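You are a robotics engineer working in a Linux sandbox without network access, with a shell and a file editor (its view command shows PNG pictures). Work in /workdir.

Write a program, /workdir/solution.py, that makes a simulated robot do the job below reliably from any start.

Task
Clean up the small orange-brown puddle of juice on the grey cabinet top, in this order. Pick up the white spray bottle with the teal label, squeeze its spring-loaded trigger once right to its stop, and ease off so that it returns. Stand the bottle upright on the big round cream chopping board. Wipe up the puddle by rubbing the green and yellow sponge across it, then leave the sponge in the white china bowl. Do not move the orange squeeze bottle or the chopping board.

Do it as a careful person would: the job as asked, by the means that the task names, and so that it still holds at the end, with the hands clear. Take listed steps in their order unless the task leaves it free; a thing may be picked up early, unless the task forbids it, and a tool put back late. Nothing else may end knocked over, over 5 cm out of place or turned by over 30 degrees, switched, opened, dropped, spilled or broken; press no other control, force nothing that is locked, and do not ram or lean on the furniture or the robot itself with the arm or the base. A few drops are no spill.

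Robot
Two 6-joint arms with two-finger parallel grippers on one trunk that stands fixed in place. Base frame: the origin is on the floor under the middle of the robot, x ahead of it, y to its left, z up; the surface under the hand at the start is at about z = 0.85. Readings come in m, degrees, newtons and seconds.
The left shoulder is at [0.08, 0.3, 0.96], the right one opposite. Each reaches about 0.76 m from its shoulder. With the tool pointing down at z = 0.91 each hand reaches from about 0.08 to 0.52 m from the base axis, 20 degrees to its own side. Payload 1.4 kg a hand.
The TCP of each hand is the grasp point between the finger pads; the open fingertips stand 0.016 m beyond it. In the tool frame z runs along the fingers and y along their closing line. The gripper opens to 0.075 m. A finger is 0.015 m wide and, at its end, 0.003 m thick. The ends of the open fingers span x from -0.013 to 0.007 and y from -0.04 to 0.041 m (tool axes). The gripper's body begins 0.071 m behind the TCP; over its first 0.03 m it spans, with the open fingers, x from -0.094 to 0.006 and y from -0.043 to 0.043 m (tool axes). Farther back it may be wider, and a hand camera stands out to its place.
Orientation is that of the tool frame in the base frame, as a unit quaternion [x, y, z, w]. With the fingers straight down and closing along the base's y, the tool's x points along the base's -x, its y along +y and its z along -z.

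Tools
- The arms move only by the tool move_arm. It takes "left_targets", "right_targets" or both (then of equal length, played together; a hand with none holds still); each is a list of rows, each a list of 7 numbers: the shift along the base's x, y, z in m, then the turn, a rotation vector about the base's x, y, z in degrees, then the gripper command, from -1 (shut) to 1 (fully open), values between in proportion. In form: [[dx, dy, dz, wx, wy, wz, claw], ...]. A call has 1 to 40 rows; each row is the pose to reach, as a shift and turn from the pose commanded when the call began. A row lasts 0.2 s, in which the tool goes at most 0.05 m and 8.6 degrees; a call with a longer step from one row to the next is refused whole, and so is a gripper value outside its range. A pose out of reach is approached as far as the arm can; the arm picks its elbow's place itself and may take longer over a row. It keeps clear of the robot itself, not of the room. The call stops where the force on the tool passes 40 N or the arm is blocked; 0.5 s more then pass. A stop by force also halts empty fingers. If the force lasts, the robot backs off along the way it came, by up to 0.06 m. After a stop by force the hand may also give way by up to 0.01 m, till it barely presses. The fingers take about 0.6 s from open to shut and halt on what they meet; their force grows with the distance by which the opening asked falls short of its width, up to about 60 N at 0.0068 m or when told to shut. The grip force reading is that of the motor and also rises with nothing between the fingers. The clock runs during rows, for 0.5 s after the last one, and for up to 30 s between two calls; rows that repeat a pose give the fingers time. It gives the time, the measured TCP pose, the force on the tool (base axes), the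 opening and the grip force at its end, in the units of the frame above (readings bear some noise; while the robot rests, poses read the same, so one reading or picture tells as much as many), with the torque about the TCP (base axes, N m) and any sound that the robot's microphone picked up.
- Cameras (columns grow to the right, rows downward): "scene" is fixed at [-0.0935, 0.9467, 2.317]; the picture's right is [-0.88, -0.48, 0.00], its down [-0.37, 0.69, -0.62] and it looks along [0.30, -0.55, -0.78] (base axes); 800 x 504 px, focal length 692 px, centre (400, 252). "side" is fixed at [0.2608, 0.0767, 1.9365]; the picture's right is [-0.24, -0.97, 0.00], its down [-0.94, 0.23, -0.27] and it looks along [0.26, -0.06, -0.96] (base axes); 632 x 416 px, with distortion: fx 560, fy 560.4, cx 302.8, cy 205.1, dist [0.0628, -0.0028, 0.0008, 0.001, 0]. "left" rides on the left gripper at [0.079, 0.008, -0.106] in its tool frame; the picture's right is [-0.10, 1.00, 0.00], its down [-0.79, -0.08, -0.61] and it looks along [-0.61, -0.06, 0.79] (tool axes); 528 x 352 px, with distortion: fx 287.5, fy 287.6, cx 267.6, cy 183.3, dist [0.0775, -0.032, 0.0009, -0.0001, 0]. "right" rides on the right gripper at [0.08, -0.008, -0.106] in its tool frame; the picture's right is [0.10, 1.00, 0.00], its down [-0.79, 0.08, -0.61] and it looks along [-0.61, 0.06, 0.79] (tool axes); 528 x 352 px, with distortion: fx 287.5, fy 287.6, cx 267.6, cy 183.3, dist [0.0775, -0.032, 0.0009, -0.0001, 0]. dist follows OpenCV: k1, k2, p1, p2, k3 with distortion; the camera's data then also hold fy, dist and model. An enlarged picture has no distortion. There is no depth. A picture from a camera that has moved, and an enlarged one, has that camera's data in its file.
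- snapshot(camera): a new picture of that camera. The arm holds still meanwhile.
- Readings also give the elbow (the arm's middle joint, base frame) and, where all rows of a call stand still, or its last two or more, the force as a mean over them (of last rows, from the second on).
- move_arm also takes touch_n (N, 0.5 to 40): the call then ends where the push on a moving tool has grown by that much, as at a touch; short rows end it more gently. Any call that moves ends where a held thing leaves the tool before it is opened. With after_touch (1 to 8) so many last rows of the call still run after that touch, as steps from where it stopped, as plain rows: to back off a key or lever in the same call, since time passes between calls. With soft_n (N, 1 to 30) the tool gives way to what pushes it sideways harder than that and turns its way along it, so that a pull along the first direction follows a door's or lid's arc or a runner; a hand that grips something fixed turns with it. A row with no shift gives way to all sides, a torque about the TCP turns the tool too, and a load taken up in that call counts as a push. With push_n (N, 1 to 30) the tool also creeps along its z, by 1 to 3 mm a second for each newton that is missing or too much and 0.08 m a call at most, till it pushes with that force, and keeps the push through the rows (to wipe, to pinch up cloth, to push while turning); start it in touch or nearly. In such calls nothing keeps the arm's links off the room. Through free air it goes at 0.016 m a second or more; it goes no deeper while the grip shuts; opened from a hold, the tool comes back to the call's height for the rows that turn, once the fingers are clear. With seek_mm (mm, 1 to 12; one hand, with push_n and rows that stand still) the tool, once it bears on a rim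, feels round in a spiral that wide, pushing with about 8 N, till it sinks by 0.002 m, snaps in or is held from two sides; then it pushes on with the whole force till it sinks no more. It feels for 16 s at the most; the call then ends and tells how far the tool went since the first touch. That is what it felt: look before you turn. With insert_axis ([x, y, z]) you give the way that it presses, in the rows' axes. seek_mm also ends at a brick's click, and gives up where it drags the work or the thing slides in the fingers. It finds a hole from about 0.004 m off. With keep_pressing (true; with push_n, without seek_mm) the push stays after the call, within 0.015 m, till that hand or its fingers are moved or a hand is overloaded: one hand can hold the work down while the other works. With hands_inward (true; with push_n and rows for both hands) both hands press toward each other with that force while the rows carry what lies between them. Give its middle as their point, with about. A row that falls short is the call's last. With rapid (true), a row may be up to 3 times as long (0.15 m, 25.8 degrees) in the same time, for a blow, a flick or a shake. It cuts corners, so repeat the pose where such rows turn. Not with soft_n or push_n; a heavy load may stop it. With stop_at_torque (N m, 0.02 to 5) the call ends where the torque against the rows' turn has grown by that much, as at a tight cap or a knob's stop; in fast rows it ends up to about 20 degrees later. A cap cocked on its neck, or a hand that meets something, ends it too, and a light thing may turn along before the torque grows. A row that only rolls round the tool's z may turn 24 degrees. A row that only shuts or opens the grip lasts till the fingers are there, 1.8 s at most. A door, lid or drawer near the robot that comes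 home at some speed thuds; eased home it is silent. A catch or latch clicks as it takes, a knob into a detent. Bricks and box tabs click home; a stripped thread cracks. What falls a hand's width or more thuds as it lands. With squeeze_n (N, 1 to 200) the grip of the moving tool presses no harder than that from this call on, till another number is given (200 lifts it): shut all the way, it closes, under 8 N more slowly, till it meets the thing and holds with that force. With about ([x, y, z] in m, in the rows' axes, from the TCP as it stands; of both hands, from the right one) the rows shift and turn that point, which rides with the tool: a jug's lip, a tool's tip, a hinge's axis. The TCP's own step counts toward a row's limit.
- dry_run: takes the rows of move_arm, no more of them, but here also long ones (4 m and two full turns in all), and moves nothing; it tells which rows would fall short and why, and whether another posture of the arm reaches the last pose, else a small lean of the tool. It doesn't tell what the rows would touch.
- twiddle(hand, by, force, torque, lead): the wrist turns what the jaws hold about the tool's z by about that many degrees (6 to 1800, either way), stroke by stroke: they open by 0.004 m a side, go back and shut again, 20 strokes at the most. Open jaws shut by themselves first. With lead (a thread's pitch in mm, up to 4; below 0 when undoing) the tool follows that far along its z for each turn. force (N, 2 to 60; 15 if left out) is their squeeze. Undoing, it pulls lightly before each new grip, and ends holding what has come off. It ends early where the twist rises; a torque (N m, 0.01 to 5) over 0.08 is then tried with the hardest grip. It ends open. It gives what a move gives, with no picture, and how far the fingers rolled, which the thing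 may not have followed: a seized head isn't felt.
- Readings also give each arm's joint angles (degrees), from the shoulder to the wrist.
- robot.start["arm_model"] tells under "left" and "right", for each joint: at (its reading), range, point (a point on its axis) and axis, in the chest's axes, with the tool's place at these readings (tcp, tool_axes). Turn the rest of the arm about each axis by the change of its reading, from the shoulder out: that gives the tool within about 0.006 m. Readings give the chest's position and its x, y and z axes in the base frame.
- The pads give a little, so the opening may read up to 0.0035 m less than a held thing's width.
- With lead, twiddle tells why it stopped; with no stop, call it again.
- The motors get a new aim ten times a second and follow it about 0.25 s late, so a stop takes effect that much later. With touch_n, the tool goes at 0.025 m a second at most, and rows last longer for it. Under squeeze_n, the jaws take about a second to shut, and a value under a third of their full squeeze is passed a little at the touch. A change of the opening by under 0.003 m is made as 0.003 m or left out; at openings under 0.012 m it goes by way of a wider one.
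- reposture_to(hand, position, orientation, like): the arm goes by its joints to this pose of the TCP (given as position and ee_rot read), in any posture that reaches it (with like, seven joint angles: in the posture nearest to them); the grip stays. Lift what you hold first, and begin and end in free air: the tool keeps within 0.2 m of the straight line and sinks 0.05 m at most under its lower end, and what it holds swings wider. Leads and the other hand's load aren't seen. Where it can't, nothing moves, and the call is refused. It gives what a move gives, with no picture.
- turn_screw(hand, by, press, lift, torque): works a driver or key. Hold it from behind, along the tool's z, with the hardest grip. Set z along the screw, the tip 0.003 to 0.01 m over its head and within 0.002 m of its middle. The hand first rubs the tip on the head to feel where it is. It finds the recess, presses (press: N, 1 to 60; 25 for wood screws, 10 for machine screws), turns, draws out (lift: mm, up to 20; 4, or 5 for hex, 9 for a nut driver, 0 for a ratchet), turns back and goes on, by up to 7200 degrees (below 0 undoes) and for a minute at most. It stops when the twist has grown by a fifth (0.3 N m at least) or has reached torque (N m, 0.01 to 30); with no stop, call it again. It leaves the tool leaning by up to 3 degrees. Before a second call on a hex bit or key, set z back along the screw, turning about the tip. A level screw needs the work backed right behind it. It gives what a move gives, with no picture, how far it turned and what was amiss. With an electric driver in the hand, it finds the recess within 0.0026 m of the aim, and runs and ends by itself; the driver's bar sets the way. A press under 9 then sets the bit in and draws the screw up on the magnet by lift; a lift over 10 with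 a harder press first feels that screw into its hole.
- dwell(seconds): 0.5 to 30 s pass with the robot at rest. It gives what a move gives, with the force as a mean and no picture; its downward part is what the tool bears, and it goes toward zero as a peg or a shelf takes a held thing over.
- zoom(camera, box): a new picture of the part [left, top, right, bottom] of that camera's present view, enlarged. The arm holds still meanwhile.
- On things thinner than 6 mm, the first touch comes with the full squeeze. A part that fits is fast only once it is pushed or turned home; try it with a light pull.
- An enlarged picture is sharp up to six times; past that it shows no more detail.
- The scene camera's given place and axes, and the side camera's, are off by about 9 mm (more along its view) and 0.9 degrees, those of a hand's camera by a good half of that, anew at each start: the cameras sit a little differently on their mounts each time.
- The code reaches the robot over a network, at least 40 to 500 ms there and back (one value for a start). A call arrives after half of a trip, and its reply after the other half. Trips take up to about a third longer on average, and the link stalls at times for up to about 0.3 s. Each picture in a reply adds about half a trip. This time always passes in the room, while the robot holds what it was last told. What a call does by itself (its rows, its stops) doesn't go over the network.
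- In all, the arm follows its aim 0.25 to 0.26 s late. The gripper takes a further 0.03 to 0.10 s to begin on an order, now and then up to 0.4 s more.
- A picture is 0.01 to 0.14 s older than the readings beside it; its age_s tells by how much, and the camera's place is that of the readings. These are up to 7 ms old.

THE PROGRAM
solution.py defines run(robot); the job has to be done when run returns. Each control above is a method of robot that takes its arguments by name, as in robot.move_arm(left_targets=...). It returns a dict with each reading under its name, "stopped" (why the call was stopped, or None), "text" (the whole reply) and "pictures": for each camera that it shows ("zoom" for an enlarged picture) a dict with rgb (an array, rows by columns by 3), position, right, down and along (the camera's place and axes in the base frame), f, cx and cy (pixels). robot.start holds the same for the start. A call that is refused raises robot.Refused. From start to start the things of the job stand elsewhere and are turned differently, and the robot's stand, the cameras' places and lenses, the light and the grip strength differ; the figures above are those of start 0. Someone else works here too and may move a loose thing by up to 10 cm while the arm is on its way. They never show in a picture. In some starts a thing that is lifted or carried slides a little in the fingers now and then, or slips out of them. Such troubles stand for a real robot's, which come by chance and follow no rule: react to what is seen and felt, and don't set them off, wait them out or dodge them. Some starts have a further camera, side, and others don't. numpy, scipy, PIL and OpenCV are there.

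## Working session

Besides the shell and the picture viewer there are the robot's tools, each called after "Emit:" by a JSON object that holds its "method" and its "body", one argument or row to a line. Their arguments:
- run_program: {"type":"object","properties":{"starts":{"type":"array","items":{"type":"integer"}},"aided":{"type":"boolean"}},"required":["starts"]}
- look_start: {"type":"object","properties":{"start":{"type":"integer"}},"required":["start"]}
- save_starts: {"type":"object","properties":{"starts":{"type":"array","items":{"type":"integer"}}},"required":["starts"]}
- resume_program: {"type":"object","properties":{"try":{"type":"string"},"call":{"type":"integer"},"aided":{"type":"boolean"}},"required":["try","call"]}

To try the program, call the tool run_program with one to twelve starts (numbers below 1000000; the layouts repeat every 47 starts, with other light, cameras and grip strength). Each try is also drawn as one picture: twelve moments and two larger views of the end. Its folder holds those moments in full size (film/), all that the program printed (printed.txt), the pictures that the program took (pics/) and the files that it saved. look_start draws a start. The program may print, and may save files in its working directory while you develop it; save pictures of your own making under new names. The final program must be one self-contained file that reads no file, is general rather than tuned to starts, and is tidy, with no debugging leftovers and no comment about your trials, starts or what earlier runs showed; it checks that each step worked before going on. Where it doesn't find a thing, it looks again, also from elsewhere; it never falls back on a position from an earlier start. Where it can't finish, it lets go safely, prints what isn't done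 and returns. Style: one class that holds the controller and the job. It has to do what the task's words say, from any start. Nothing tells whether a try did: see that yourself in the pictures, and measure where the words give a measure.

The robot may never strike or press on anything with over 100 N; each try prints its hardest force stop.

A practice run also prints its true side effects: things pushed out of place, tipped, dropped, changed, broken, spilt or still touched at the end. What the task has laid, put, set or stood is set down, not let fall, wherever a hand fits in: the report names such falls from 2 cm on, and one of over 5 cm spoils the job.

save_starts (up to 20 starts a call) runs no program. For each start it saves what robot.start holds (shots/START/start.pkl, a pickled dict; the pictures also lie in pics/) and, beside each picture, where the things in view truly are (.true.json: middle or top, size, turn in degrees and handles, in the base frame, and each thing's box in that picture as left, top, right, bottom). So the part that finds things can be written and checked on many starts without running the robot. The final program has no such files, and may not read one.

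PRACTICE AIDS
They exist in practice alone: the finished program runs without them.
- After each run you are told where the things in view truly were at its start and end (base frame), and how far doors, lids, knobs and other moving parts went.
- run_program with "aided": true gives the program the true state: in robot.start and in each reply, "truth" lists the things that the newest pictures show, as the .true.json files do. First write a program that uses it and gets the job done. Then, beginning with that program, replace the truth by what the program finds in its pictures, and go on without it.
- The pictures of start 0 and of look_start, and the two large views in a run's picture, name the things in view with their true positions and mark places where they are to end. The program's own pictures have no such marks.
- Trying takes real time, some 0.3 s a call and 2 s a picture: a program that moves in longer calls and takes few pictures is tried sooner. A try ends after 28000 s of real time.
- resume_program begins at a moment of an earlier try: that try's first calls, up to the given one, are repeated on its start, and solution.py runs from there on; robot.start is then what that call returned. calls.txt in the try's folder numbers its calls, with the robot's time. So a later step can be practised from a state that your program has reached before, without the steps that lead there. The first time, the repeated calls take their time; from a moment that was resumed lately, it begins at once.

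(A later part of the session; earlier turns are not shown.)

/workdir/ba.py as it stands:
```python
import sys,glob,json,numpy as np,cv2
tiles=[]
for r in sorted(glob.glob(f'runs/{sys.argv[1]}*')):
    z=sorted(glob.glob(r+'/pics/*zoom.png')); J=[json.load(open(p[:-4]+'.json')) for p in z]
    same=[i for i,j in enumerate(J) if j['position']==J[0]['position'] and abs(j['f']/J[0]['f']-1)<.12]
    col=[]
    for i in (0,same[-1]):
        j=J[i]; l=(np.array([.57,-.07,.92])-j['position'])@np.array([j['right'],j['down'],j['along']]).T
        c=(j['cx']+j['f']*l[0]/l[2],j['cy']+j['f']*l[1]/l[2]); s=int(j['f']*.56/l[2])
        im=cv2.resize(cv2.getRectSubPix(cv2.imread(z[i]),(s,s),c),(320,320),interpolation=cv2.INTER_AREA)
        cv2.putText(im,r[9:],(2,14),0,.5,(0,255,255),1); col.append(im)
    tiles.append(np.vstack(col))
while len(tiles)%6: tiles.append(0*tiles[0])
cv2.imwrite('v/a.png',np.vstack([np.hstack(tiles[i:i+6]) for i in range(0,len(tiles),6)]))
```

View /workdir/v/b.png

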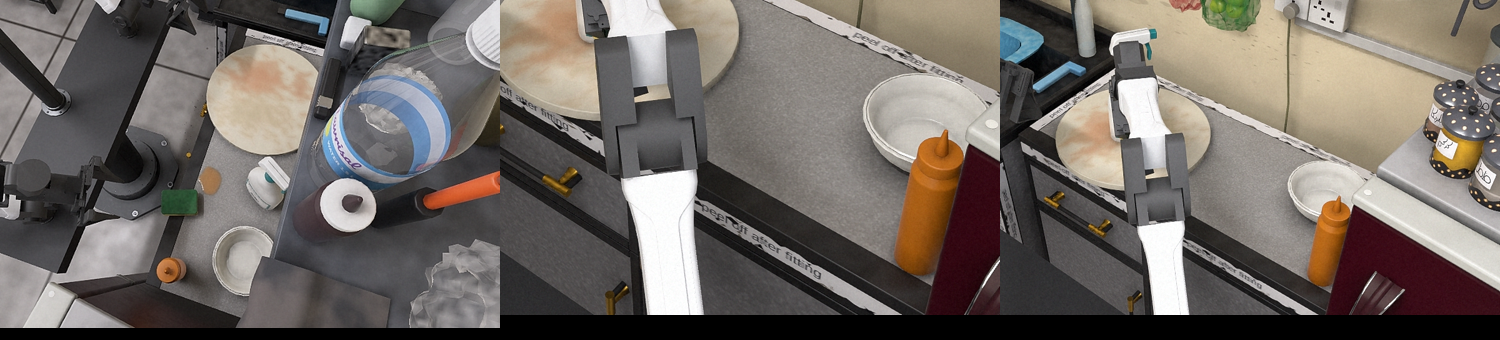

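Emit:
{"method": "run_program", "body": {
  "starts": [88,89,90,92,93,185,188,193,197,202,206,207]
}}

```text
start 88: the program ran to its end; ended at 157 s after 89 calls; force stops 0; side effects: none; picture: runs/060_start88/film.png
truly, at the start (base frame, m): spray bottle middle [0.625, -0.077, 0.985], turned -90.0 degrees; spray bottle trigger middle [0.625, -0.041, 1.075], turned to -0.0 degrees (shut 0.0, open 20.0); chopping board middle [0.645, 0.202, 0.858], turned -10.0 degrees; sponge middle [0.479, -0.219, 0.867]; china bowl middle [0.722, -0.277, 0.878], turned -24.0 degrees; chilli squeeze bottle middle [0.46, -0.354, 0.956], turned 159.0 degrees; cabinet drawer middle [0.549, 0.233, 0.688], slid to 0.0 (shut 0.0, open 0.26); sink scraper middle [0.628, 0.496, 0.859], turned -88.0 degrees; freezer door middle [0.337, -0.665, 1.005], turned to 0.0 degrees (shut 0.0, open 110.0)
truly, at the end (base frame, m): spray bottle middle [0.651, 0.196, 1.001], turned -46.0 degrees; spray bottle trigger middle [0.625, 0.222, 1.092], turned to -0.0 degrees (shut 0.0, open 20.0); chopping board middle [0.645, 0.202, 0.858], turned -10.0 degrees; sponge middle [0.725, -0.269, 0.878]; china bowl middle [0.721, -0.276, 0.878], turned -24.0 degrees; chilli squeeze bottle middle [0.46, -0.354, 0.956], turned 159.0 degrees; spice jar middle [0.463, -0.478, 1.28], turned -118.0 degrees; spice jar middle [0.515, -0.446, 1.278], turned -115.0 degrees; spice jar lid middle [0.463, -0.478, 1.327], turned -118.0 degrees; spice jar lid middle [0.515, -0.446, 1.323], turned -115.0 degrees; spice jar middle [0.442, -0.54, 1.278], turned -132.0 degrees; spice jar middle [0.522, -0.522, 1.28], turned -120.0 degrees; spice jar lid middle [0.442, -0.54, 1.323],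 turned -132.0 degrees; freezer door middle [0.337, -0.665, 1.005], turned to 0.0 degrees (shut 0.0, open 110.0); spice jar middle [0.57, -0.483, 1.284], turned -110.0 degrees
truly, parts that move: spray bottle trigger turns from 0 (shut) to 20 (open) degrees: -0 at the start, -0 to 20 on the way, -0 at the end; cabinet drawer slides from 0 (shut) to 260 (open) mm: 0 at the start, 0 to 0 on the way, 0 at the end; freezer door turns from 0 (shut) to 110 (open) degrees: 0 at the start, 0 to 0 on the way, 0 at the end; sink tap knob turns from 0 (shut) to 120 (open) degrees: 0 at the start, 0 to 0 on the way, 0 at the end; tall cabinet door turns from 0 (shut) to 88 (open) degrees: 0 at the start, 0 to 0 on the way, 0 at the end
The job is done.

start 89: the program ran to its end; ended at 165 s after 86 calls; force stops 0; side effects: none; picture: runs/060_start89/film.png
truly, at the start (base frame, m): spray bottle middle [0.588, -0.121, 0.985], turned 152.0 degrees; spray bottle trigger middle [0.621, -0.138, 1.075], turned to -0.0 degrees (shut 0.0, open 20.0); chopping board middle [0.561, 0.136, 0.858], turned -178.0 degrees; sponge middle [0.455, -0.246, 0.866]; china bowl middle [0.67, -0.309, 0.878], turned 125.0 degrees; chilli squeeze bottle middle [0.494, -0.372, 0.955], turned 115.0 degrees; cabinet drawer middle [0.499, 0.183, 0.688], slid to 0.0 (shut 0.0, open 0.26); sink scraper middle [0.578, 0.446, 0.859], turned -88.0 degrees; dish soap bottle middle [0.732, 0.482, 0.957], turned -40.0 degrees; freezer door middle [0.287, -0.715, 1.005], turned to 0.0 degrees (shut 0.0, open 110.0); tall cabinet door middle [0.394, -0.221, 0.466], turned to 0.0 degrees (shut 0.0, open 88.0); sink colander middle [0.525, 0.722, 0.818], turned -90.0 degrees
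truly, at the end (base frame, m): spray bottle middle [0.552, 0.135, 1.001], turned -154.0 degrees; spray bottle trigger middle [0.585, 0.151, 1.092], turned to -0.0 degrees (shut 0.0, open 20.0); chopping board middle [0.561, 0.136, 0.858], turned -178.0 degrees; sponge middle [0.674, -0.311, 0.877]; china bowl middle [0.67, -0.309, 0.878], turned 125.0 degrees; chilli squeeze bottle middle [0.494, -0.372, 0.955], turned 115.0 degrees; sink scraper middle [0.578, 0.446, 0.859], turned -88.0 degrees; spice jar middle [0.465, -0.496, 1.278], turned -115.0 degrees; spice jar middle [0.413, -0.528, 1.28], turned -118.0 degrees; spice jar lid middle [0.465, -0.496, 1.323], turned -115.0 degrees; cabinet drawer middle [0.499, 0.183, 0.688], slid to 0.0 (shut 0.0, open 0.26); spice jar lid middle [0.413, -0.528, 1.327], turned -118.0 degrees; spice jar middle [0.392, -0.59, 1.278], turned -132.0 degrees; spice jar middle [0.52, -0.533, 1.284], turned -110.0 degrees
truly, parts that move: spray bottle trigger turns from 0 (shut) to 20 (open) degrees: -0 at the start, -0 to 20 on the way, -0 at the end; cabinet drawer slides from 0 (shut) to 260 (open) mm: 0 at the start, 0 to 0 on the way, 0 at the end; freezer door turns from 0 (shut) to 110 (open) degrees: 0 at the start, 0 to 0 on the way, 0 at the end; tall cabinet door turns from 0 (shut) to 88 (open) degrees: 0 at the start, 0 to 0 on the way, 0 at the end; sink tap knob turns from 0 (shut) to 120 (open) degrees: 0 at the start, 0 to 0 on the way, 0 at the end
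The job is done.

start 90: the program ran to its end; ended at 212 s after 87 calls; force stops 0; side effects: none; picture: runs/060_start90/film.png
truly, at the start (base frame, m): spray bottle middle [0.602, -0.08, 0.985], turned -22.0 degrees; spray bottle trigger middle [0.568, -0.067, 1.075], turned to -0.0 degrees (shut 0.0, open 20.0); chopping board middle [0.535, 0.185, 0.858], turned -90.0 degrees; sponge middle [0.478, -0.219, 0.866]; china bowl middle [0.648, -0.241, 0.878], turned 106.0 degrees; chilli squeeze bottle middle [0.456, -0.314, 0.955], turned 144.0 degrees; cabinet drawer middle [0.499, 0.233, 0.688], slid to 0.0 (shut 0.0, open 0.26); sink scraper middle [0.578, 0.496, 0.859], turned -88.0 degrees; dish soap bottle middle [0.732, 0.532, 0.957], turned -40.0 degrees; tall cabinet door middle [0.394, -0.171, 0.466], turned to 0.0 degrees (shut 0.0, open 88.0)
truly, at the end (base frame, m): spray bottle middle [0.54, 0.147, 1.001], turned 41.0 degrees; spray bottle trigger middle [0.512, 0.123, 1.092], turned to -0.0 degrees (shut 0.0, open 20.0); chopping board middle [0.535, 0.185, 0.858], turned -90.0 degrees; sponge middle [0.651, -0.243, 0.876]; china bowl middle [0.648, -0.241, 0.878], turned 106.0 degrees; chilli squeeze bottle middle [0.456, -0.314, 0.955], turned 144.0 degrees; spice jar middle [0.465, -0.446, 1.278], turned -115.0 degrees; spice jar middle [0.413, -0.478, 1.28], turned -118.0 degrees; spice jar lid middle [0.465, -0.446, 1.323], turned -115.0 degrees; spice jar lid middle [0.413, -0.478, 1.327], turned -118.0 degrees; spice jar middle [0.52, -0.483, 1.284], turned -110.0 degrees; spice jar middle [0.472, -0.522, 1.28], turned -120.0 degrees; cabinet drawer middle [0.499, 0.233, 0.688], slid to 0.0 (shut 0.0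, open 0.26); sink scraper middle [0.578, 0.496, 0.859], turned -88.0 degrees; spice jar lid middle [0.472, -0.522, 1.327], turned -120.0 degrees; spice jar lid middle [0.52, -0.483, 1.335], turned -110.0 degrees
truly, parts that move: spray bottle trigger turns from 0 (shut) to 20 (open) degrees: -0 at the start, -0 to 20 on the way, -0 at the end; cabinet drawer slides from 0 (shut) to 260 (open) mm: 0 at the start, 0 to 0 on the way, 0 at the end; tall cabinet door turns from 0 (shut) to 88 (open) degrees: 0 at the start, 0 to 0 on the way, 0 at the end
The job is done.

start 92: the program ran to its end; ended at 170 s after 86 calls; force stops 0; side effects: none; picture: runs/060_start92/film.png
truly, at the start (base frame, m): spray bottle middle [0.675, -0.077, 0.985], turned -90.0 degrees; spray bottle trigger middle [0.675, -0.041, 1.075], turned to -0.0 degrees (shut 0.0, open 20.0); chopping board middle [0.702, 0.186, 0.858], turned 85.0 degrees; sponge middle [0.538, -0.242, 0.867]; china bowl middle [0.705, -0.23, 0.878], turned -90.0 degrees; chilli squeeze bottle middle [0.639, -0.357, 0.955], turned -74.0 degrees; cabinet drawer middle [0.599, 0.233, 0.688], slid to 0.0 (shut 0.0, open 0.26); sink scraper middle [0.678, 0.496, 0.859], turned -88.0 degrees; freezer door middle [0.387, -0.665, 1.005], turned to 0.0 degrees (shut 0.0, open 110.0); tall cabinet door middle [0.494, -0.171, 0.466], turned to 0.0 degrees (shut 0.0, open 88.0); spice jar middle [0.513, -0.478, 1.28], turned -118.0 degrees
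truly, at the end (base frame, m): spray bottle middle [0.643, 0.127, 1.001], turned -140.0 degrees; spray bottle trigger middle [0.671, 0.151, 1.091], turned to -0.0 degrees (shut 0.0, open 20.0); chopping board middle [0.702, 0.186, 0.858], turned 85.0 degrees; sponge middle [0.708, -0.229, 0.875]; china bowl middle [0.705, -0.23, 0.878], turned -90.0 degrees; chilli squeeze bottle middle [0.639, -0.357, 0.955], turned -74.0 degrees; spice jar middle [0.513, -0.478, 1.28], turned -118.0 degrees; spice jar middle [0.565, -0.446, 1.278], turned -115.0 degrees; spice jar middle [0.492, -0.54, 1.278], turned -132.0 degrees; spice jar lid middle [0.565, -0.446, 1.323], turned -115.0 degrees
truly, parts that move: spray bottle trigger turns from 0 (shut) to 20 (open) degrees: -0 at the start, -0 to 20 on the way, -0 at the end; cabinet drawer slides from 0 (shut) to 260 (open) mm: 0 at the start, 0 to 0 on the way, 0 at the end; freezer door turns from 0 (shut) to 110 (open) degrees: 0 at the start, 0 to 0 on the way, 0 at the end; tall cabinet door turns from 0 (shut) to 88 (open) degrees: 0 at the start, 0 to 0 on the way, 0 at the end
The job is done.

start 93: the program ran to its end; ended at 206 s after 87 calls; force stops 0; side effects: none; picture: runs/060_start93/film.png
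truly, at the start (base frame, m): spray bottle middle [0.583, -0.057, 0.985], turned 150.0 degrees; spray bottle trigger middle [0.615, -0.075, 1.075], turned to -0.0 degrees (shut 0.0, open 20.0); chopping board middle [0.583, 0.224, 0.858], turned -166.0 degrees; sponge middle [0.484, -0.22, 0.866]; china bowl middle [0.707, -0.205, 0.878], turned -3.0 degrees; chilli squeeze bottle middle [0.44, -0.327, 0.956], turned -179.0 degrees; cabinet drawer middle [0.499, 0.233, 0.688], slid to 0.0 (shut 0.0, open 0.26); sink scraper middle [0.578, 0.496, 0.859], turned -88.0 degrees; dish soap bottle middle [0.732, 0.532, 0.957], turned -40.0 degrees; tall cabinet door middle [0.394, -0.171, 0.466], turned to 0.0 degrees (shut 0.0, open 88.0)
truly, at the end (base frame, m): spray bottle middle [0.589, 0.221, 1.001], turned 150.0 degrees; spray bottle trigger middle [0.62, 0.202, 1.092], turned to -0.0 degrees (shut 0.0, open 20.0); chopping board middle [0.583, 0.224, 0.858], turned -166.0 degrees; sponge middle [0.707, -0.201, 0.877]; china bowl middle [0.707, -0.205, 0.878], turned -3.0 degrees; chilli squeeze bottle middle [0.44, -0.327, 0.956], turned -179.0 degrees; spice jar middle [0.465, -0.446, 1.278], turned -115.0 degrees; spice jar middle [0.413, -0.478, 1.28], turned -118.0 degrees; spice jar lid middle [0.465, -0.446, 1.323], turned -115.0 degrees; spice jar lid middle [0.413, -0.478, 1.327], turned -118.0 degrees; spice jar middle [0.392, -0.54, 1.278], turned -132.0 degrees; spice jar middle [0.52, -0.483, 1.284], turned -110.0 degrees; spice jar middle [0.472, -0.522, 1.28], turned -120.0 degrees; cabinet drawer middle [0.499, 0.233, 0.688], slid to 0.0 (shut 0.0, open 0.26); sink scraper middle [0.578, 0.496, 0.859], turned -88.0 degrees; spice jar lid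 middle [0.392, -0.54, 1.323], turned -132.0 degrees
truly, parts that move: spray bottle trigger turns from 0 (shut) to 20 (open) degrees: -0 at the start, -0 to 20 on the way, -0 at the end; cabinet drawer slides from 0 (shut) to 260 (open) mm: 0 at the start, 0 to 0 on the way, 0 at the end; tall cabinet door turns from 0 (shut) to 88 (open) degrees: 0 at the start, 0 to 0 on the way, 0 at the end; sink tap knob turns from 0 (shut) to 120 (open) degrees: 0 at the start, 0 to 0 on the way, 0 at the end
The job is done.

start 185: the program ran to its end; ended at 207 s after 93 calls; force stops 0; side effects: none; picture: runs/060_start185/film.png
truly, at the start (base frame, m): spray bottle middle [0.654, -0.077, 0.985], turned -151.0 degrees; spray bottle trigger middle [0.686, -0.059, 1.075], turned to -0.0 degrees (shut 0.0, open 20.0); chopping board middle [0.68, 0.232, 0.858], turned 177.0 degrees; sponge middle [0.486, -0.247, 0.867]; china bowl middle [0.687, -0.259, 0.878], turned 79.0 degrees; chilli squeeze bottle middle [0.483, -0.353, 0.956], turned -80.0 degrees; cabinet drawer middle [0.549, 0.233, 0.688], slid to 0.0 (shut 0.0, open 0.26); sink scraper middle [0.628, 0.496, 0.859], turned -88.0 degrees; freezer door middle [0.337, -0.665, 1.005], turned to 0.0 degrees (shut 0.0, open 110.0)
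truly, at the end (base frame, m): spray bottle middle [0.628, 0.154, 1.001], turned -138.0 degrees; spray bottle trigger middle [0.655, 0.178, 1.092], turned to -0.0 degrees (shut 0.0, open 20.0); chopping board middle [0.68, 0.232, 0.858], turned 177.0 degrees; sponge middle [0.684, -0.257, 0.876]; china bowl middle [0.687, -0.259, 0.878], turned 79.0 degrees; chilli squeeze bottle middle [0.483, -0.353, 0.956], turned -80.0 degrees; spice jar middle [0.463, -0.478, 1.28], turned -118.0 degrees; spice jar middle [0.515, -0.446, 1.278], turned -115.0 degrees; spice jar lid middle [0.463, -0.478, 1.327], turned -118.0 degrees; spice jar lid middle [0.515, -0.446, 1.323], turned -115.0 degrees; spice jar middle [0.442, -0.54, 1.278], turned -132.0 degrees; freezer door middle [0.337, -0.665, 1.005], turned to 0.0 degrees (shut 0.0, open 110.0); spice jar middle [0.522, -0.522, 1.28], turned -120.0 degrees; spice jar lid middle [0.442, -0.54, 1.323], turned -132.0 degrees; spice jar middle [0.57, -0.483, 1.284], turned -110.0 degrees; cabinet drawer middle [0.549, 0.233, 0.688], slid to 0.0 (shut 0.0, open 0.26)
truly, parts that move: spray bottle trigger turns from 0 (shut) to 20 (open) degrees: -0 at the start, -0 to 20 on the way, -0 at the end; cabinet drawer slides from 0 (shut) to 260 (open) mm: 0 at the start, 0 to 0 on the way, 0 at the end; freezer door turns from 0 (shut) to 110 (open) degrees: 0 at the start, 0 to 0 on the way, 0 at the end; tall cabinet door turns from 0 (shut) to 88 (open) degrees: 0 at the start, 0 to 0 on the way, 0 at the end
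The job is done.

start 188: the program ran to its end; ended at 166 s after 85 calls; force stops 0; side effects: none; picture: runs/060_start188/film.png
truly, at the start (base frame, m): spray bottle middle [0.597, -0.1, 0.985], turned 72.0 degrees; spray bottle trigger middle [0.586, -0.135, 1.075], turned to -0.0 degrees (shut 0.0, open 20.0); chopping board middle [0.566, 0.255, 0.858], turned 94.0 degrees; sponge middle [0.436, -0.216, 0.867]; china bowl middle [0.621, -0.266, 0.878], turned 85.0 degrees; chilli squeeze bottle middle [0.446, -0.342, 0.956], turned 25.0 degrees; cabinet drawer middle [0.499, 0.233, 0.688], slid to 0.0 (shut 0.0, open 0.26); sink scraper middle [0.578, 0.496, 0.859], turned -88.0 degrees; dish soap bottle middle [0.732, 0.532, 0.957], turned -40.0 degrees; spice jar middle [0.465, -0.446, 1.278], turned -115.0 degrees; spice jar middle [0.52, -0.483, 1.284], turned -110.0 degrees; freezer door middle [0.287, -0.665, 1.005], turned to 0.0 degrees (shut 0.0, open 110.0); spice jar middle [0.413, -0.478, 1.28], turned -118.0 degrees
truly, at the end (base frame, m): spray bottle middle [0.521, 0.19, 1.001], turned 48.0 degrees; spray bottle trigger middle [0.496, 0.163, 1.092], turned to -0.0 degrees (shut 0.0, open 20.0); chopping board middle [0.566, 0.255, 0.858], turned 94.0 degrees; sponge middle [0.625, -0.267, 0.877]; china bowl middle [0.621, -0.266, 0.878], turned 85.0 degrees; chilli squeeze bottle middle [0.446, -0.342, 0.956], turned 25.0 degrees; spice jar middle [0.465, -0.446, 1.278], turned -115.0 degrees; spice jar middle [0.413, -0.478, 1.28], turned -118.0 degrees; spice jar lid middle [0.465, -0.446, 1.323], turned -115.0 degrees; spice jar lid middle [0.413, -0.478, 1.327], turned -118.0 degrees; spice jar middle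 [0.392, -0.54, 1.278], turned -132.0 degrees; spice jar middle [0.52, -0.483, 1.284], turned -110.0 degrees; spice jar middle [0.472, -0.522, 1.28], turned -120.0 degrees; cabinet drawer middle [0.499, 0.233, 0.688], slid to 0.0 (shut 0.0, open 0.26); sink scraper middle [0.578, 0.496, 0.859], turned -88.0 degrees; spice jar lid middle [0.52, -0.483, 1.335], turned -110.0 degrees
truly, parts that move: spray bottle trigger turns from 0 (shut) to 20 (open) degrees: -0 at the start, -0 to 20 on the way, -0 at the end; cabinet drawer slides from 0 (shut) to 260 (open) mm: 0 at the start, 0 to 0 on the way, 0 at the end; freezer door turns from 0 (shut) to 110 (open) degrees: 0 at the start, 0 to 0 on the way, 0 at the end; tall cabinet door turns from 0 (shut) to 88 (open) degrees: 0 at the start, 0 to 0 on the way, 0 at the end
The job is done.

start 193: the program ran to its end; ended at 172 s after 95 calls; force stops 0; side effects: none; picture: runs/060_start193/film.png
truly, at the start (base frame, m): spray bottle middle [0.686, -0.057, 0.985], turned -153.0 degrees; spray bottle trigger middle [0.719, -0.041, 1.075], turned to -0.0 degrees (shut 0.0, open 20.0); chopping board middle [0.669, 0.189, 0.858], turned 88.0 degrees; sponge middle [0.552, -0.219, 0.866]; china bowl middle [0.748, -0.325, 0.878], turned 91.0 degrees; chilli squeeze bottle middle [0.521, -0.358, 0.956], turned 79.0 degrees; cabinet drawer middle [0.599, 0.233, 0.688], slid to 0.0 (shut 0.0, open 0.26); sink scraper middle [0.678, 0.496, 0.859], turned -88.0 degrees; freezer door middle [0.387, -0.665, 1.005], turned to 0.0 degrees (shut 0.0, open 110.0)
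truly, at the end (base frame, m): spray bottle middle [0.603, 0.135, 1.001], turned -138.0 degrees; spray bottle trigger middle [0.63, 0.16, 1.092], turned to -0.0 degrees (shut 0.0, open 20.0); chopping board middle [0.669, 0.189, 0.858], turned 89.0 degrees; sponge middle [0.75, -0.327, 0.876]; china bowl middle [0.748, -0.325, 0.878], turned 91.0 degrees; chilli squeeze bottle middle [0.521, -0.358, 0.956], turned 79.0 degrees; spice jar middle [0.513, -0.478, 1.28], turned -118.0 degrees; spice jar middle [0.565, -0.446, 1.278], turned -115.0 degrees; spice jar lid middle [0.513, -0.478, 1.327], turned -118.0 degrees; spice jar middle [0.492, -0.54, 1.278], turned -132.0 degrees; spice jar lid middle [0.565, -0.446, 1.323], turned -115.0 degrees
truly, parts that move: spray bottle trigger turns from 0 (shut) to 20 (open) degrees: -0 at the start, -0 to 20 on the way, -0 at the end; cabinet drawer slides from 0 (shut) to 260 (open) mm: 0 at the start, 0 to 0 on the way, 0 at the end; freezer door turns from 0 (shut) to 110 (open) degrees: 0 at the start, 0 to 0 on the way, 0 at the end; tall cabinet door turns from 0 (shut) to 88 (open) degrees: 0 at the start, 0 to 0 on the way, 0 at the end
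The job is done.

start 197: the program ran to its end; ended at 168 s after 87 calls; force stops 0; side effects: none; picture: runs/060_start197/film.png
truly, at the start (base frame, m): spray bottle middle [0.635, -0.061, 0.985], turned -179.0 degrees; spray bottle trigger middle [0.671, -0.06, 1.075], turned to -0.0 degrees (shut 0.0, open 20.0); chopping board middle [0.64, 0.224, 0.858], turned 83.0 degrees; sponge middle [0.517, -0.194, 0.866]; china bowl middle [0.688, -0.262, 0.878], turned -116.0 degrees; chilli squeeze bottle middle [0.495, -0.287, 0.956], turned -83.0 degrees; cabinet drawer middle [0.549, 0.233, 0.688], slid to 0.0 (shut 0.0, open 0.26); sink scraper middle [0.628, 0.496, 0.859], turned -88.0 degrees; freezer door middle [0.337, -0.665, 1.005], turned to 0.0 degrees (shut 0.0, open 110.0)
truly, at the end (base frame, m): spray bottle middle [0.654, 0.231, 1.001], turned 139.0 degrees; spray bottle trigger middle [0.682, 0.207, 1.092], turned to -0.0 degrees (shut 0.0, open 20.0); chopping board middle [0.64, 0.224, 0.858], turned 83.0 degrees; sponge middle [0.691, -0.265, 0.877]; china bowl middle [0.688, -0.262, 0.878], turned -116.0 degrees; chilli squeeze bottle middle [0.495, -0.287, 0.956], turned -83.0 degrees; spice jar middle [0.515, -0.446, 1.278], turned -115.0 degrees; spice jar lid middle [0.463, -0.478, 1.327], turned -118.0 degrees; spice jar lid middle [0.515, -0.446, 1.323], turned -115.0 degrees; spice jar middle [0.522, -0.522, 1.28], turned -120.0 degrees; spice jar middle [0.57, -0.483, 1.284], turned -110.0 degrees; freezer door middle [0.337, -0.665, 1.005], turned to 0.0 degrees (shut 0.0, open 110.0)
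truly, parts that move: spray bottle trigger turns from 0 (shut) to 20 (open) degrees: -0 at the start, -0 to 20 on the way, -0 at the end; cabinet drawer slides from 0 (shut) to 260 (open) mm: 0 at the start, 0 to 0 on the way, 0 at the end; freezer door turns from 0 (shut) to 110 (open) degrees: 0 at the start, 0 to 0 on the way, 0 at the end; tall cabinet door turns from 0 (shut) to 88 (open) degrees: 0 at the start, 0 to 0 on the way, 0 at the end
The job is done.

start 202: the program ran to its end; ended at 208 s after 89 calls; force stops 0; side effects: none; picture: runs/060_start202/film.png
truly, at the start (base frame, m): spray bottle middle [0.695, -0.046, 0.985], turned -168.0 degrees; spray bottle trigger middle [0.731, -0.038, 1.075], turned to -0.0 degrees (shut 0.0, open 20.0); chopping board middle [0.636, 0.255, 0.858], turned -78.0 degrees; sponge middle [0.532, -0.175, 0.867]; china bowl middle [0.738, -0.22, 0.878], turned 108.0 degrees; chilli squeeze bottle middle [0.532, -0.257, 0.956], turned 174.0 degrees; cabinet drawer middle [0.599, 0.283, 0.688], slid to 0.0 (shut 0.0, open 0.26); sink scraper middle [0.678, 0.546, 0.859], turned -88.0 degrees; freezer door middle [0.387, -0.615, 1.005], turned to 0.0 degrees (shut 0.0, open 110.0); tall cabinet door middle [0.494, -0.121, 0.466], turned to 0.0 degrees (shut 0.0, open 88.0)
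truly, at the end (base frame, m): spray bottle middle [0.594, 0.198, 1.001], turned -138.0 degrees; spray bottle trigger middle [0.622, 0.223, 1.092], turned to -0.0 degrees (shut 0.0, open 20.0); chopping board middle [0.636, 0.255, 0.858], turned -78.0 degrees; sponge middle [0.74, -0.213, 0.877]; china bowl middle [0.736, -0.209, 0.878], turned 98.0 degrees; chilli squeeze bottle middle [0.532, -0.257, 0.956], turned 174.0 degrees; spice jar middle [0.513, -0.428, 1.28], turned -118.0 degrees; spice jar middle [0.565, -0.396, 1.278], turned -115.0 degrees; freezer door middle [0.387, -0.615, 1.005], turned to 0.0 degrees (shut 0.0, open 110.0); spice jar middle [0.492, -0.49, 1.278], turned -132.0 degrees; spice jar lid middle [0.513, -0.428, 1.327], turned -118.0 degrees; spice jar lid middle [0.565, -0.396, 1.323], turned -115.0 degrees; spice jar lid middle [0.492, -0.49, 1.323], turned -132.0 degrees; spice jar middle [0.572, -0.472, 1.28], turned -120.0 degrees
truly, parts that move: spray bottle trigger turns from 0 (shut) to 20 (open) degrees: -0 at the start, -0 to 20 on the way, -0 at the end; cabinet drawer slides from 0 (shut) to 260 (open) mm: 0 at the start, 0 to 0 on the way, 0 at the end; freezer door turns from 0 (shut) to 110 (open) degrees: 0 at the start, 0 to 0 on the way, 0 at the end; tall cabinet door turns from 0 (shut) to 88 (open) degrees: 0 at the start, 0 to 0 on the way, 0 at the end
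The job is done.

start 206: the program ran to its end; ended at 185 s after 90 calls; force stops 0; side effects: none; picture: runs/060_start206/film.png
truly, at the start (base frame, m): spray bottle middle [0.69, -0.091, 0.985], turned 45.0 degrees; spray bottle trigger middle [0.664, -0.116, 1.075], turned to -0.0 degrees (shut 0.0, open 20.0); chopping board middle [0.701, 0.207, 0.858], turned 80.0 degrees; sponge middle [0.565, -0.21, 0.866]; china bowl middle [0.699, -0.253, 0.878], turned -177.0 degrees; chilli squeeze bottle middle [0.522, -0.31, 0.956], turned -159.0 degrees; cabinet drawer middle [0.599, 0.233, 0.688], slid to 0.0 (shut 0.0, open 0.26); sink scraper middle [0.678, 0.496, 0.859], turned -88.0 degrees; freezer door middle [0.387, -0.665, 1.005], turned to 0.0 degrees (shut 0.0, open 110.0)
truly, at the end (base frame, m): spray bottle middle [0.637, 0.144, 1.001], turned 40.0 degrees; spray bottle trigger middle [0.609, 0.121, 1.091], turned to -0.0 degrees (shut 0.0, open 20.0); chopping board middle [0.701, 0.207, 0.858], turned 80.0 degrees; sponge middle [0.703, -0.258, 0.878]; china bowl middle [0.699, -0.253, 0.878], turned -177.0 degrees; chilli squeeze bottle middle [0.522, -0.31, 0.956], turned -159.0 degrees; spice jar middle [0.513, -0.478, 1.28], turned -118.0 degrees; spice jar middle [0.565, -0.446, 1.278], turned -115.0 degrees; spice jar lid middle [0.513, -0.478, 1.327], turned -118.0 degrees; spice jar middle [0.492, -0.54, 1.278], turned -132.0 degrees; spice jar lid middle [0.565, -0.446, 1.323], turned -115.0 degrees
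truly, parts that move: spray bottle trigger turns from 0 (shut) to 20 (open) degrees: -0 at the start, -0 to 20 on the way, -0 at the end; cabinet drawer slides from 0 (shut) to 260 (open) mm: 0 at the start, 0 to 0 on the way, 0 at the end; freezer door turns from 0 (shut) to 110 (open) degrees: 0 at the start, 0 to 0 on the way, 0 at the end; tall cabinet door turns from 0 (shut) to 88 (open) degrees: 0 at the start, 0 to 0 on the way, 0 at the end
The job is done.

start 207: the program ran to its end; ended at 202 s after 95 calls; force stops 0; side effects: none; picture: runs/060_start207/film.png
truly, at the start (base frame, m): spray bottle middle [0.697, -0.077, 0.985], turned 129.0 degrees; spray bottle trigger middle [0.72, -0.105, 1.075], turned to -0.0 degrees (shut 0.0, open 20.0); chopping board middle [0.635, 0.185, 0.858], turned -90.0 degrees; sponge middle [0.529, -0.207, 0.867]; china bowl middle [0.713, -0.32, 0.878], turned 90.0 degrees; chilli squeeze bottle middle [0.52, -0.304, 0.956], turned -86.0 degrees; cabinet drawer middle [0.599, 0.233, 0.688], slid to 0.0 (shut 0.0, open 0.26); sink scraper middle [0.678, 0.496, 0.859], turned -88.0 degrees; freezer door middle [0.387, -0.665, 1.005], turned to 0.0 degrees (shut 0.0, open 110.0)
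truly, at the end (base frame, m): spray bottle middle [0.612, 0.157, 1.001], turned -138.0 degrees; spray bottle trigger middle [0.639, 0.181, 1.092], turned to -0.0 degrees (shut 0.0, open 20.0); chopping board middle [0.635, 0.185, 0.858], turned -90.0 degrees; sponge middle [0.716, -0.323, 0.876]; china bowl middle [0.713, -0.32, 0.878], turned 90.0 degrees; chilli squeeze bottle middle [0.52, -0.304, 0.956], turned -86.0 degrees; spice jar middle [0.513, -0.478, 1.28], turned -118.0 degrees; spice jar middle [0.565, -0.446, 1.278], turned -115.0 degrees; spice jar lid middle [0.565, -0.446, 1.323], turned -115.0 degrees
truly, parts that move: spray bottle trigger turns from 0 (shut) to 20 (open) degrees: -0 at the start, -0 to 20 on the way, -0 at the end; cabinet drawer slides from 0 (shut) to 260 (open) mm: 0 at the start, 0 to 0 on the way, 0 at the end; freezer door turns from 0 (shut) to 110 (open) degrees: 0 at the start, 0 to 0 on the way, 0 at the end; tall cabinet door turns from 0 (shut) to 88 (open) degrees: 0 at the start, 0 to 0 on the way, 0 at the end
The job is done.
```

```bash
cd /workdir && cmp solution.py old/final_059.py && echo same && python ba.py 060 && ls -la v/a.png && wc -l solution.py
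```

```text
same
-rw-r--r-- 1 agent agent 3923431 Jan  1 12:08 v/a.png
1625 solution.py
```

View /workdir/v/a.png

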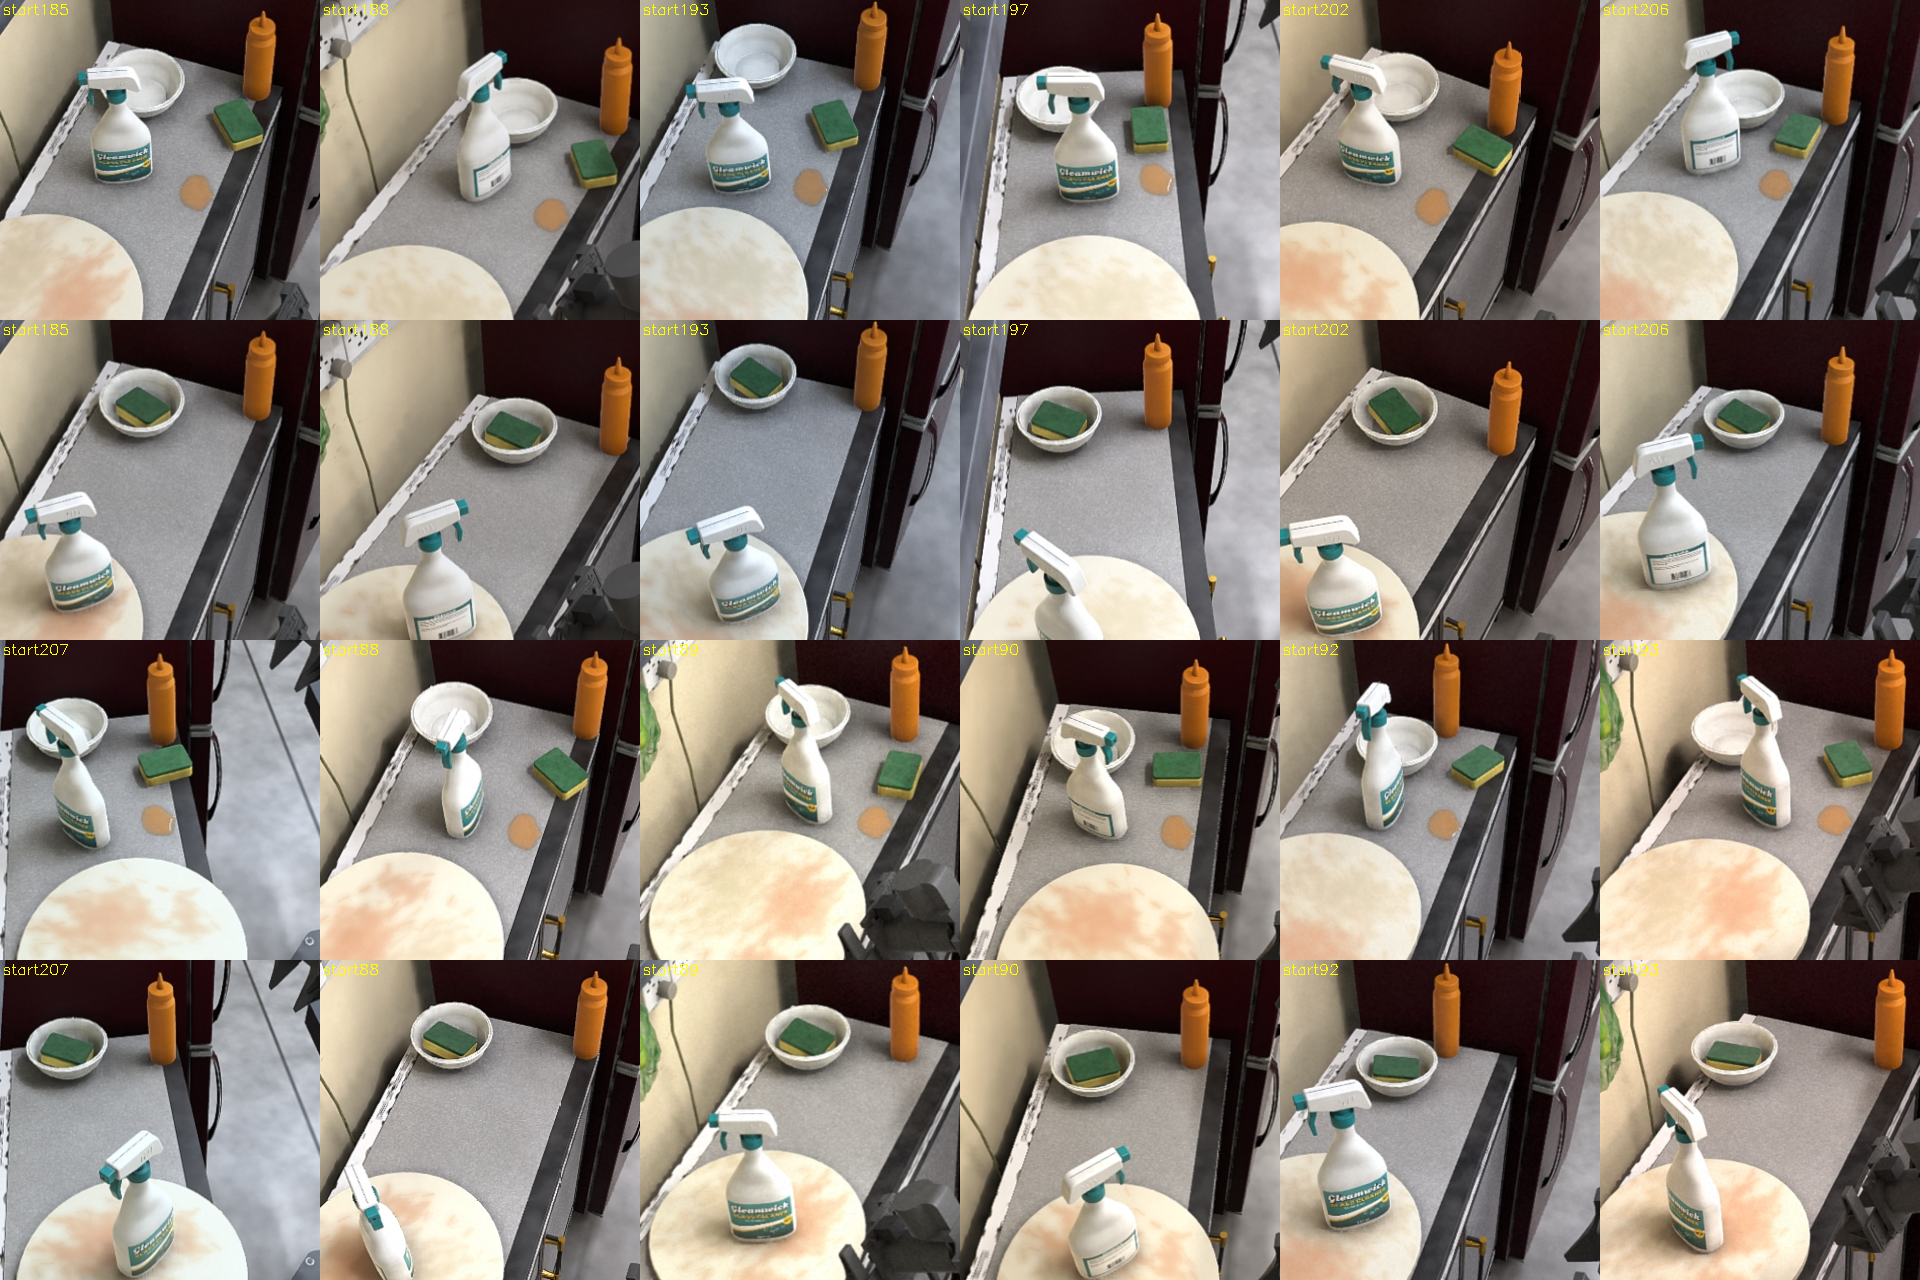

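```bash
cd /workdir && cat ba.py; ls; ls -d runs/060* 2>/dev/null | head -20
```

```text
import sys,glob,json,numpy as np,cv2
tiles=[]
for r in sorted(glob.glob(f'runs/{sys.argv[1]}*')):
    z=sorted(glob.glob(r+'/pics/*zoom.png')); J=[json.load(open(p[:-4]+'.json')) for p in z]
    same=[i for i,j in enumerate(J) if j['position']==J[0]['position'] and abs(j['f']/J[0]['f']-1)<.12]
    col=[]
    for i in (0,same[-1]):
        j=J[i]; l=(np.array([.57,-.07,.92])-j['position'])@np.array([j['right'],j['down'],j['along']]).T
        c=(j['cx']+j['f']*l[0]/l[2],j['cy']+j['f']*l[1]/l[2]); s=int(j['f']*.56/l[2])
        im=cv2.resize(cv2.getRectSubPix(cv2.imread(z[i]),(s,s),c),(320,320),interpolation=cv2.INTER_AREA)
        cv2.putText(im,r[9:],(2,14),0,.5,(0,255,255),1); col.append(im)
    tiles.append(np.vstack(col))
while len(tiles)%6: tiles.append(0*tiles[0])
cv2.imwrite('v/a.png',np.vstack([np.hstack(tiles[i:i+6]) for i in range(0,len(tiles),6)]))
ba.py
build.py
core0.py
e1.py
ed.py
ends.py
exp.py
lg.sh
lib.py
mkworlds.py
mont.py
moved.py
old
pics
pinch.py
runs
shots
sim.py
sim2.py
sim3.py
sim4.py
sim5.py
solution.py
specks.py
src
st1.py
start0
summ.py
survey.pkl
t1.py
t2.py
t3.py
t4.py
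t5.py
t6.py
t7.py
t8.py
t9.py
tc.py
tc2.py
tc3.py
tc4.py
tf.py
tg.py
th.pkl
th.py
th2.py
ti.py
tm.py
tp.py
tq.log
tq.py
tr.py
ts.py
tt.py
tv.py
tw.py
tw2.py
v
worlds.pkl
wst.py
x1.py
x_a.py
runs/060_start185
runs/060_start188
runs/060_start193
runs/060_start197
runs/060_start202
runs/060_start206
runs/060_start207
runs/060_start88
runs/060_start89
runs/060_start90
runs/060_start92
runs/060_start93
```

```bash
cd /workdir && python -m py_compile solution.py && grep -nE "open\(|imread|imwrite|pickle|truth|np\.load|np\.save|DEBUG|start ?[0-9]+|trial|earlier run" solution.py; grep -nE "^class |^def |^import |^from " solution.py; for r in runs/059* runs/060*; do echo "$r: $(tr '\n' '|' < $r/printed.txt | cut -c1-400)"; done
```

```text
7:import re
8:from itertools import product
10:import cv2
11:import numpy as np
12:from numpy.linalg import inv, norm
13:from scipy.ndimage import map_coordinates
14:from scipy.spatial import ConvexHull
15:from scipy.spatial.transform import Rotation
29:def shift(x=0.0, y=0.0, z=0.0):
36:def turn(axis, degrees):
44:def pose_from(position, rotation):
50:def pointing(heading, pitch, lean=0.0):
55:def place_of(pose):
59:def rotation_of(pose):
63:def heading_of(pose):
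67:def tilt_of(pose):
71:def carry(pose, points):
77:def apart(a, b):
83:def between(a, b, step, angle_step):
93:def combinations(*ranges):
98:def cheapest(cost, count=None):
103:def ramp(value, low, high):
131:def link_poses(hand, joints):
139:def tool_pose(hand, joints):
143:def joints_for(hand, tool):
158:def sag(hand, joints, load):
165:def slack(joints):
170:def within_limits(joints, give):
176:def strain(joints):
182:def arm_spheres(hand, joints, opening=OPEN, held=()):
190:def solid_distance(solid, points):
201:def sphere_gap(first, second):
208:def block(low, high):
215:def circle(radius, count):
220:def lathe(*rings, sides=24, power=1.0):
226:def disc(middle, radius):
231:def slab(profile, half_width):
236:def pad(half_length, half_width, half_height, corner):
243:def finger(side, opening, length, margin=0.0):
302:def levelled(shape, pose, level):
309:def spheres_of(name, pose):
316:def make_view(picture, correction):
331:def depth(view, points):
335:def project(view, points):
340:def sight(view, pixels):
345:def on_level(view, pixels, height):
350:def in_picture(view, pixels, border=0):
354:def sample(image, pixels, order=1):
358:def surface_grid(xs, ys, step):
363:def top_colour(view):
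376:def colour_cast(view, neutral):
383:def colour_map(view, colour):
409:def fill_hull(image, pixels, value):
414:def hidden_map(view, distance):
426:def masked(view, colour):
434:def hidden_share(view, middle, radius):
440:def paint(view, parts, pose, size, corner=0.0, scale=1.0):
449:def slide(view, shape, poses, reach):
490:def outline(view, shape, pose):
516:def edge_offsets(image, pixels, normals, reach, unit):
528:def fit_outline(view, shape, pose, spread):
562:def best_fit(view, shape, guesses, spread):
573:def search(view, shape, level, near=None):
597:def track(view, shape, pose, reach):
608:def finger_shift(view):
627:def juice_on_top(view, grid):
634:def juice_patches(view, board):
678:class Cleaner:
1624:def run(robot):
runs/059_start76: The job is done.|
runs/059_start77: The job is done.|
runs/059_start78: The job is done.|
runs/059_start79: The job is done.|
runs/059_start80: The job is done.|
runs/059_start81: The job is done.|
runs/059_start82: The job is done.|
runs/059_start83: The job is done.|
runs/059_start84: The job is done.|
runs/059_start85: The spray bottle slipped out of the left hand.|The job is done.|
runs/059_start86: The job is done.|
runs/059_start87: The job is done.|
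runs/060_start185: The job is done.|
runs/060_start188: The job is done.|
runs/060_start193: The job is done.|
runs/060_start197: The job is done.|
runs/060_start202: The job is done.|
runs/060_start206: The job is done.|
runs/060_start207: The job is done.|
runs/060_start88: The job is done.|
runs/060_start89: The job is done.|
runs/060_start90: The job is done.|
runs/060_start92: The job is done.|
runs/060_start93: The job is done.|
```

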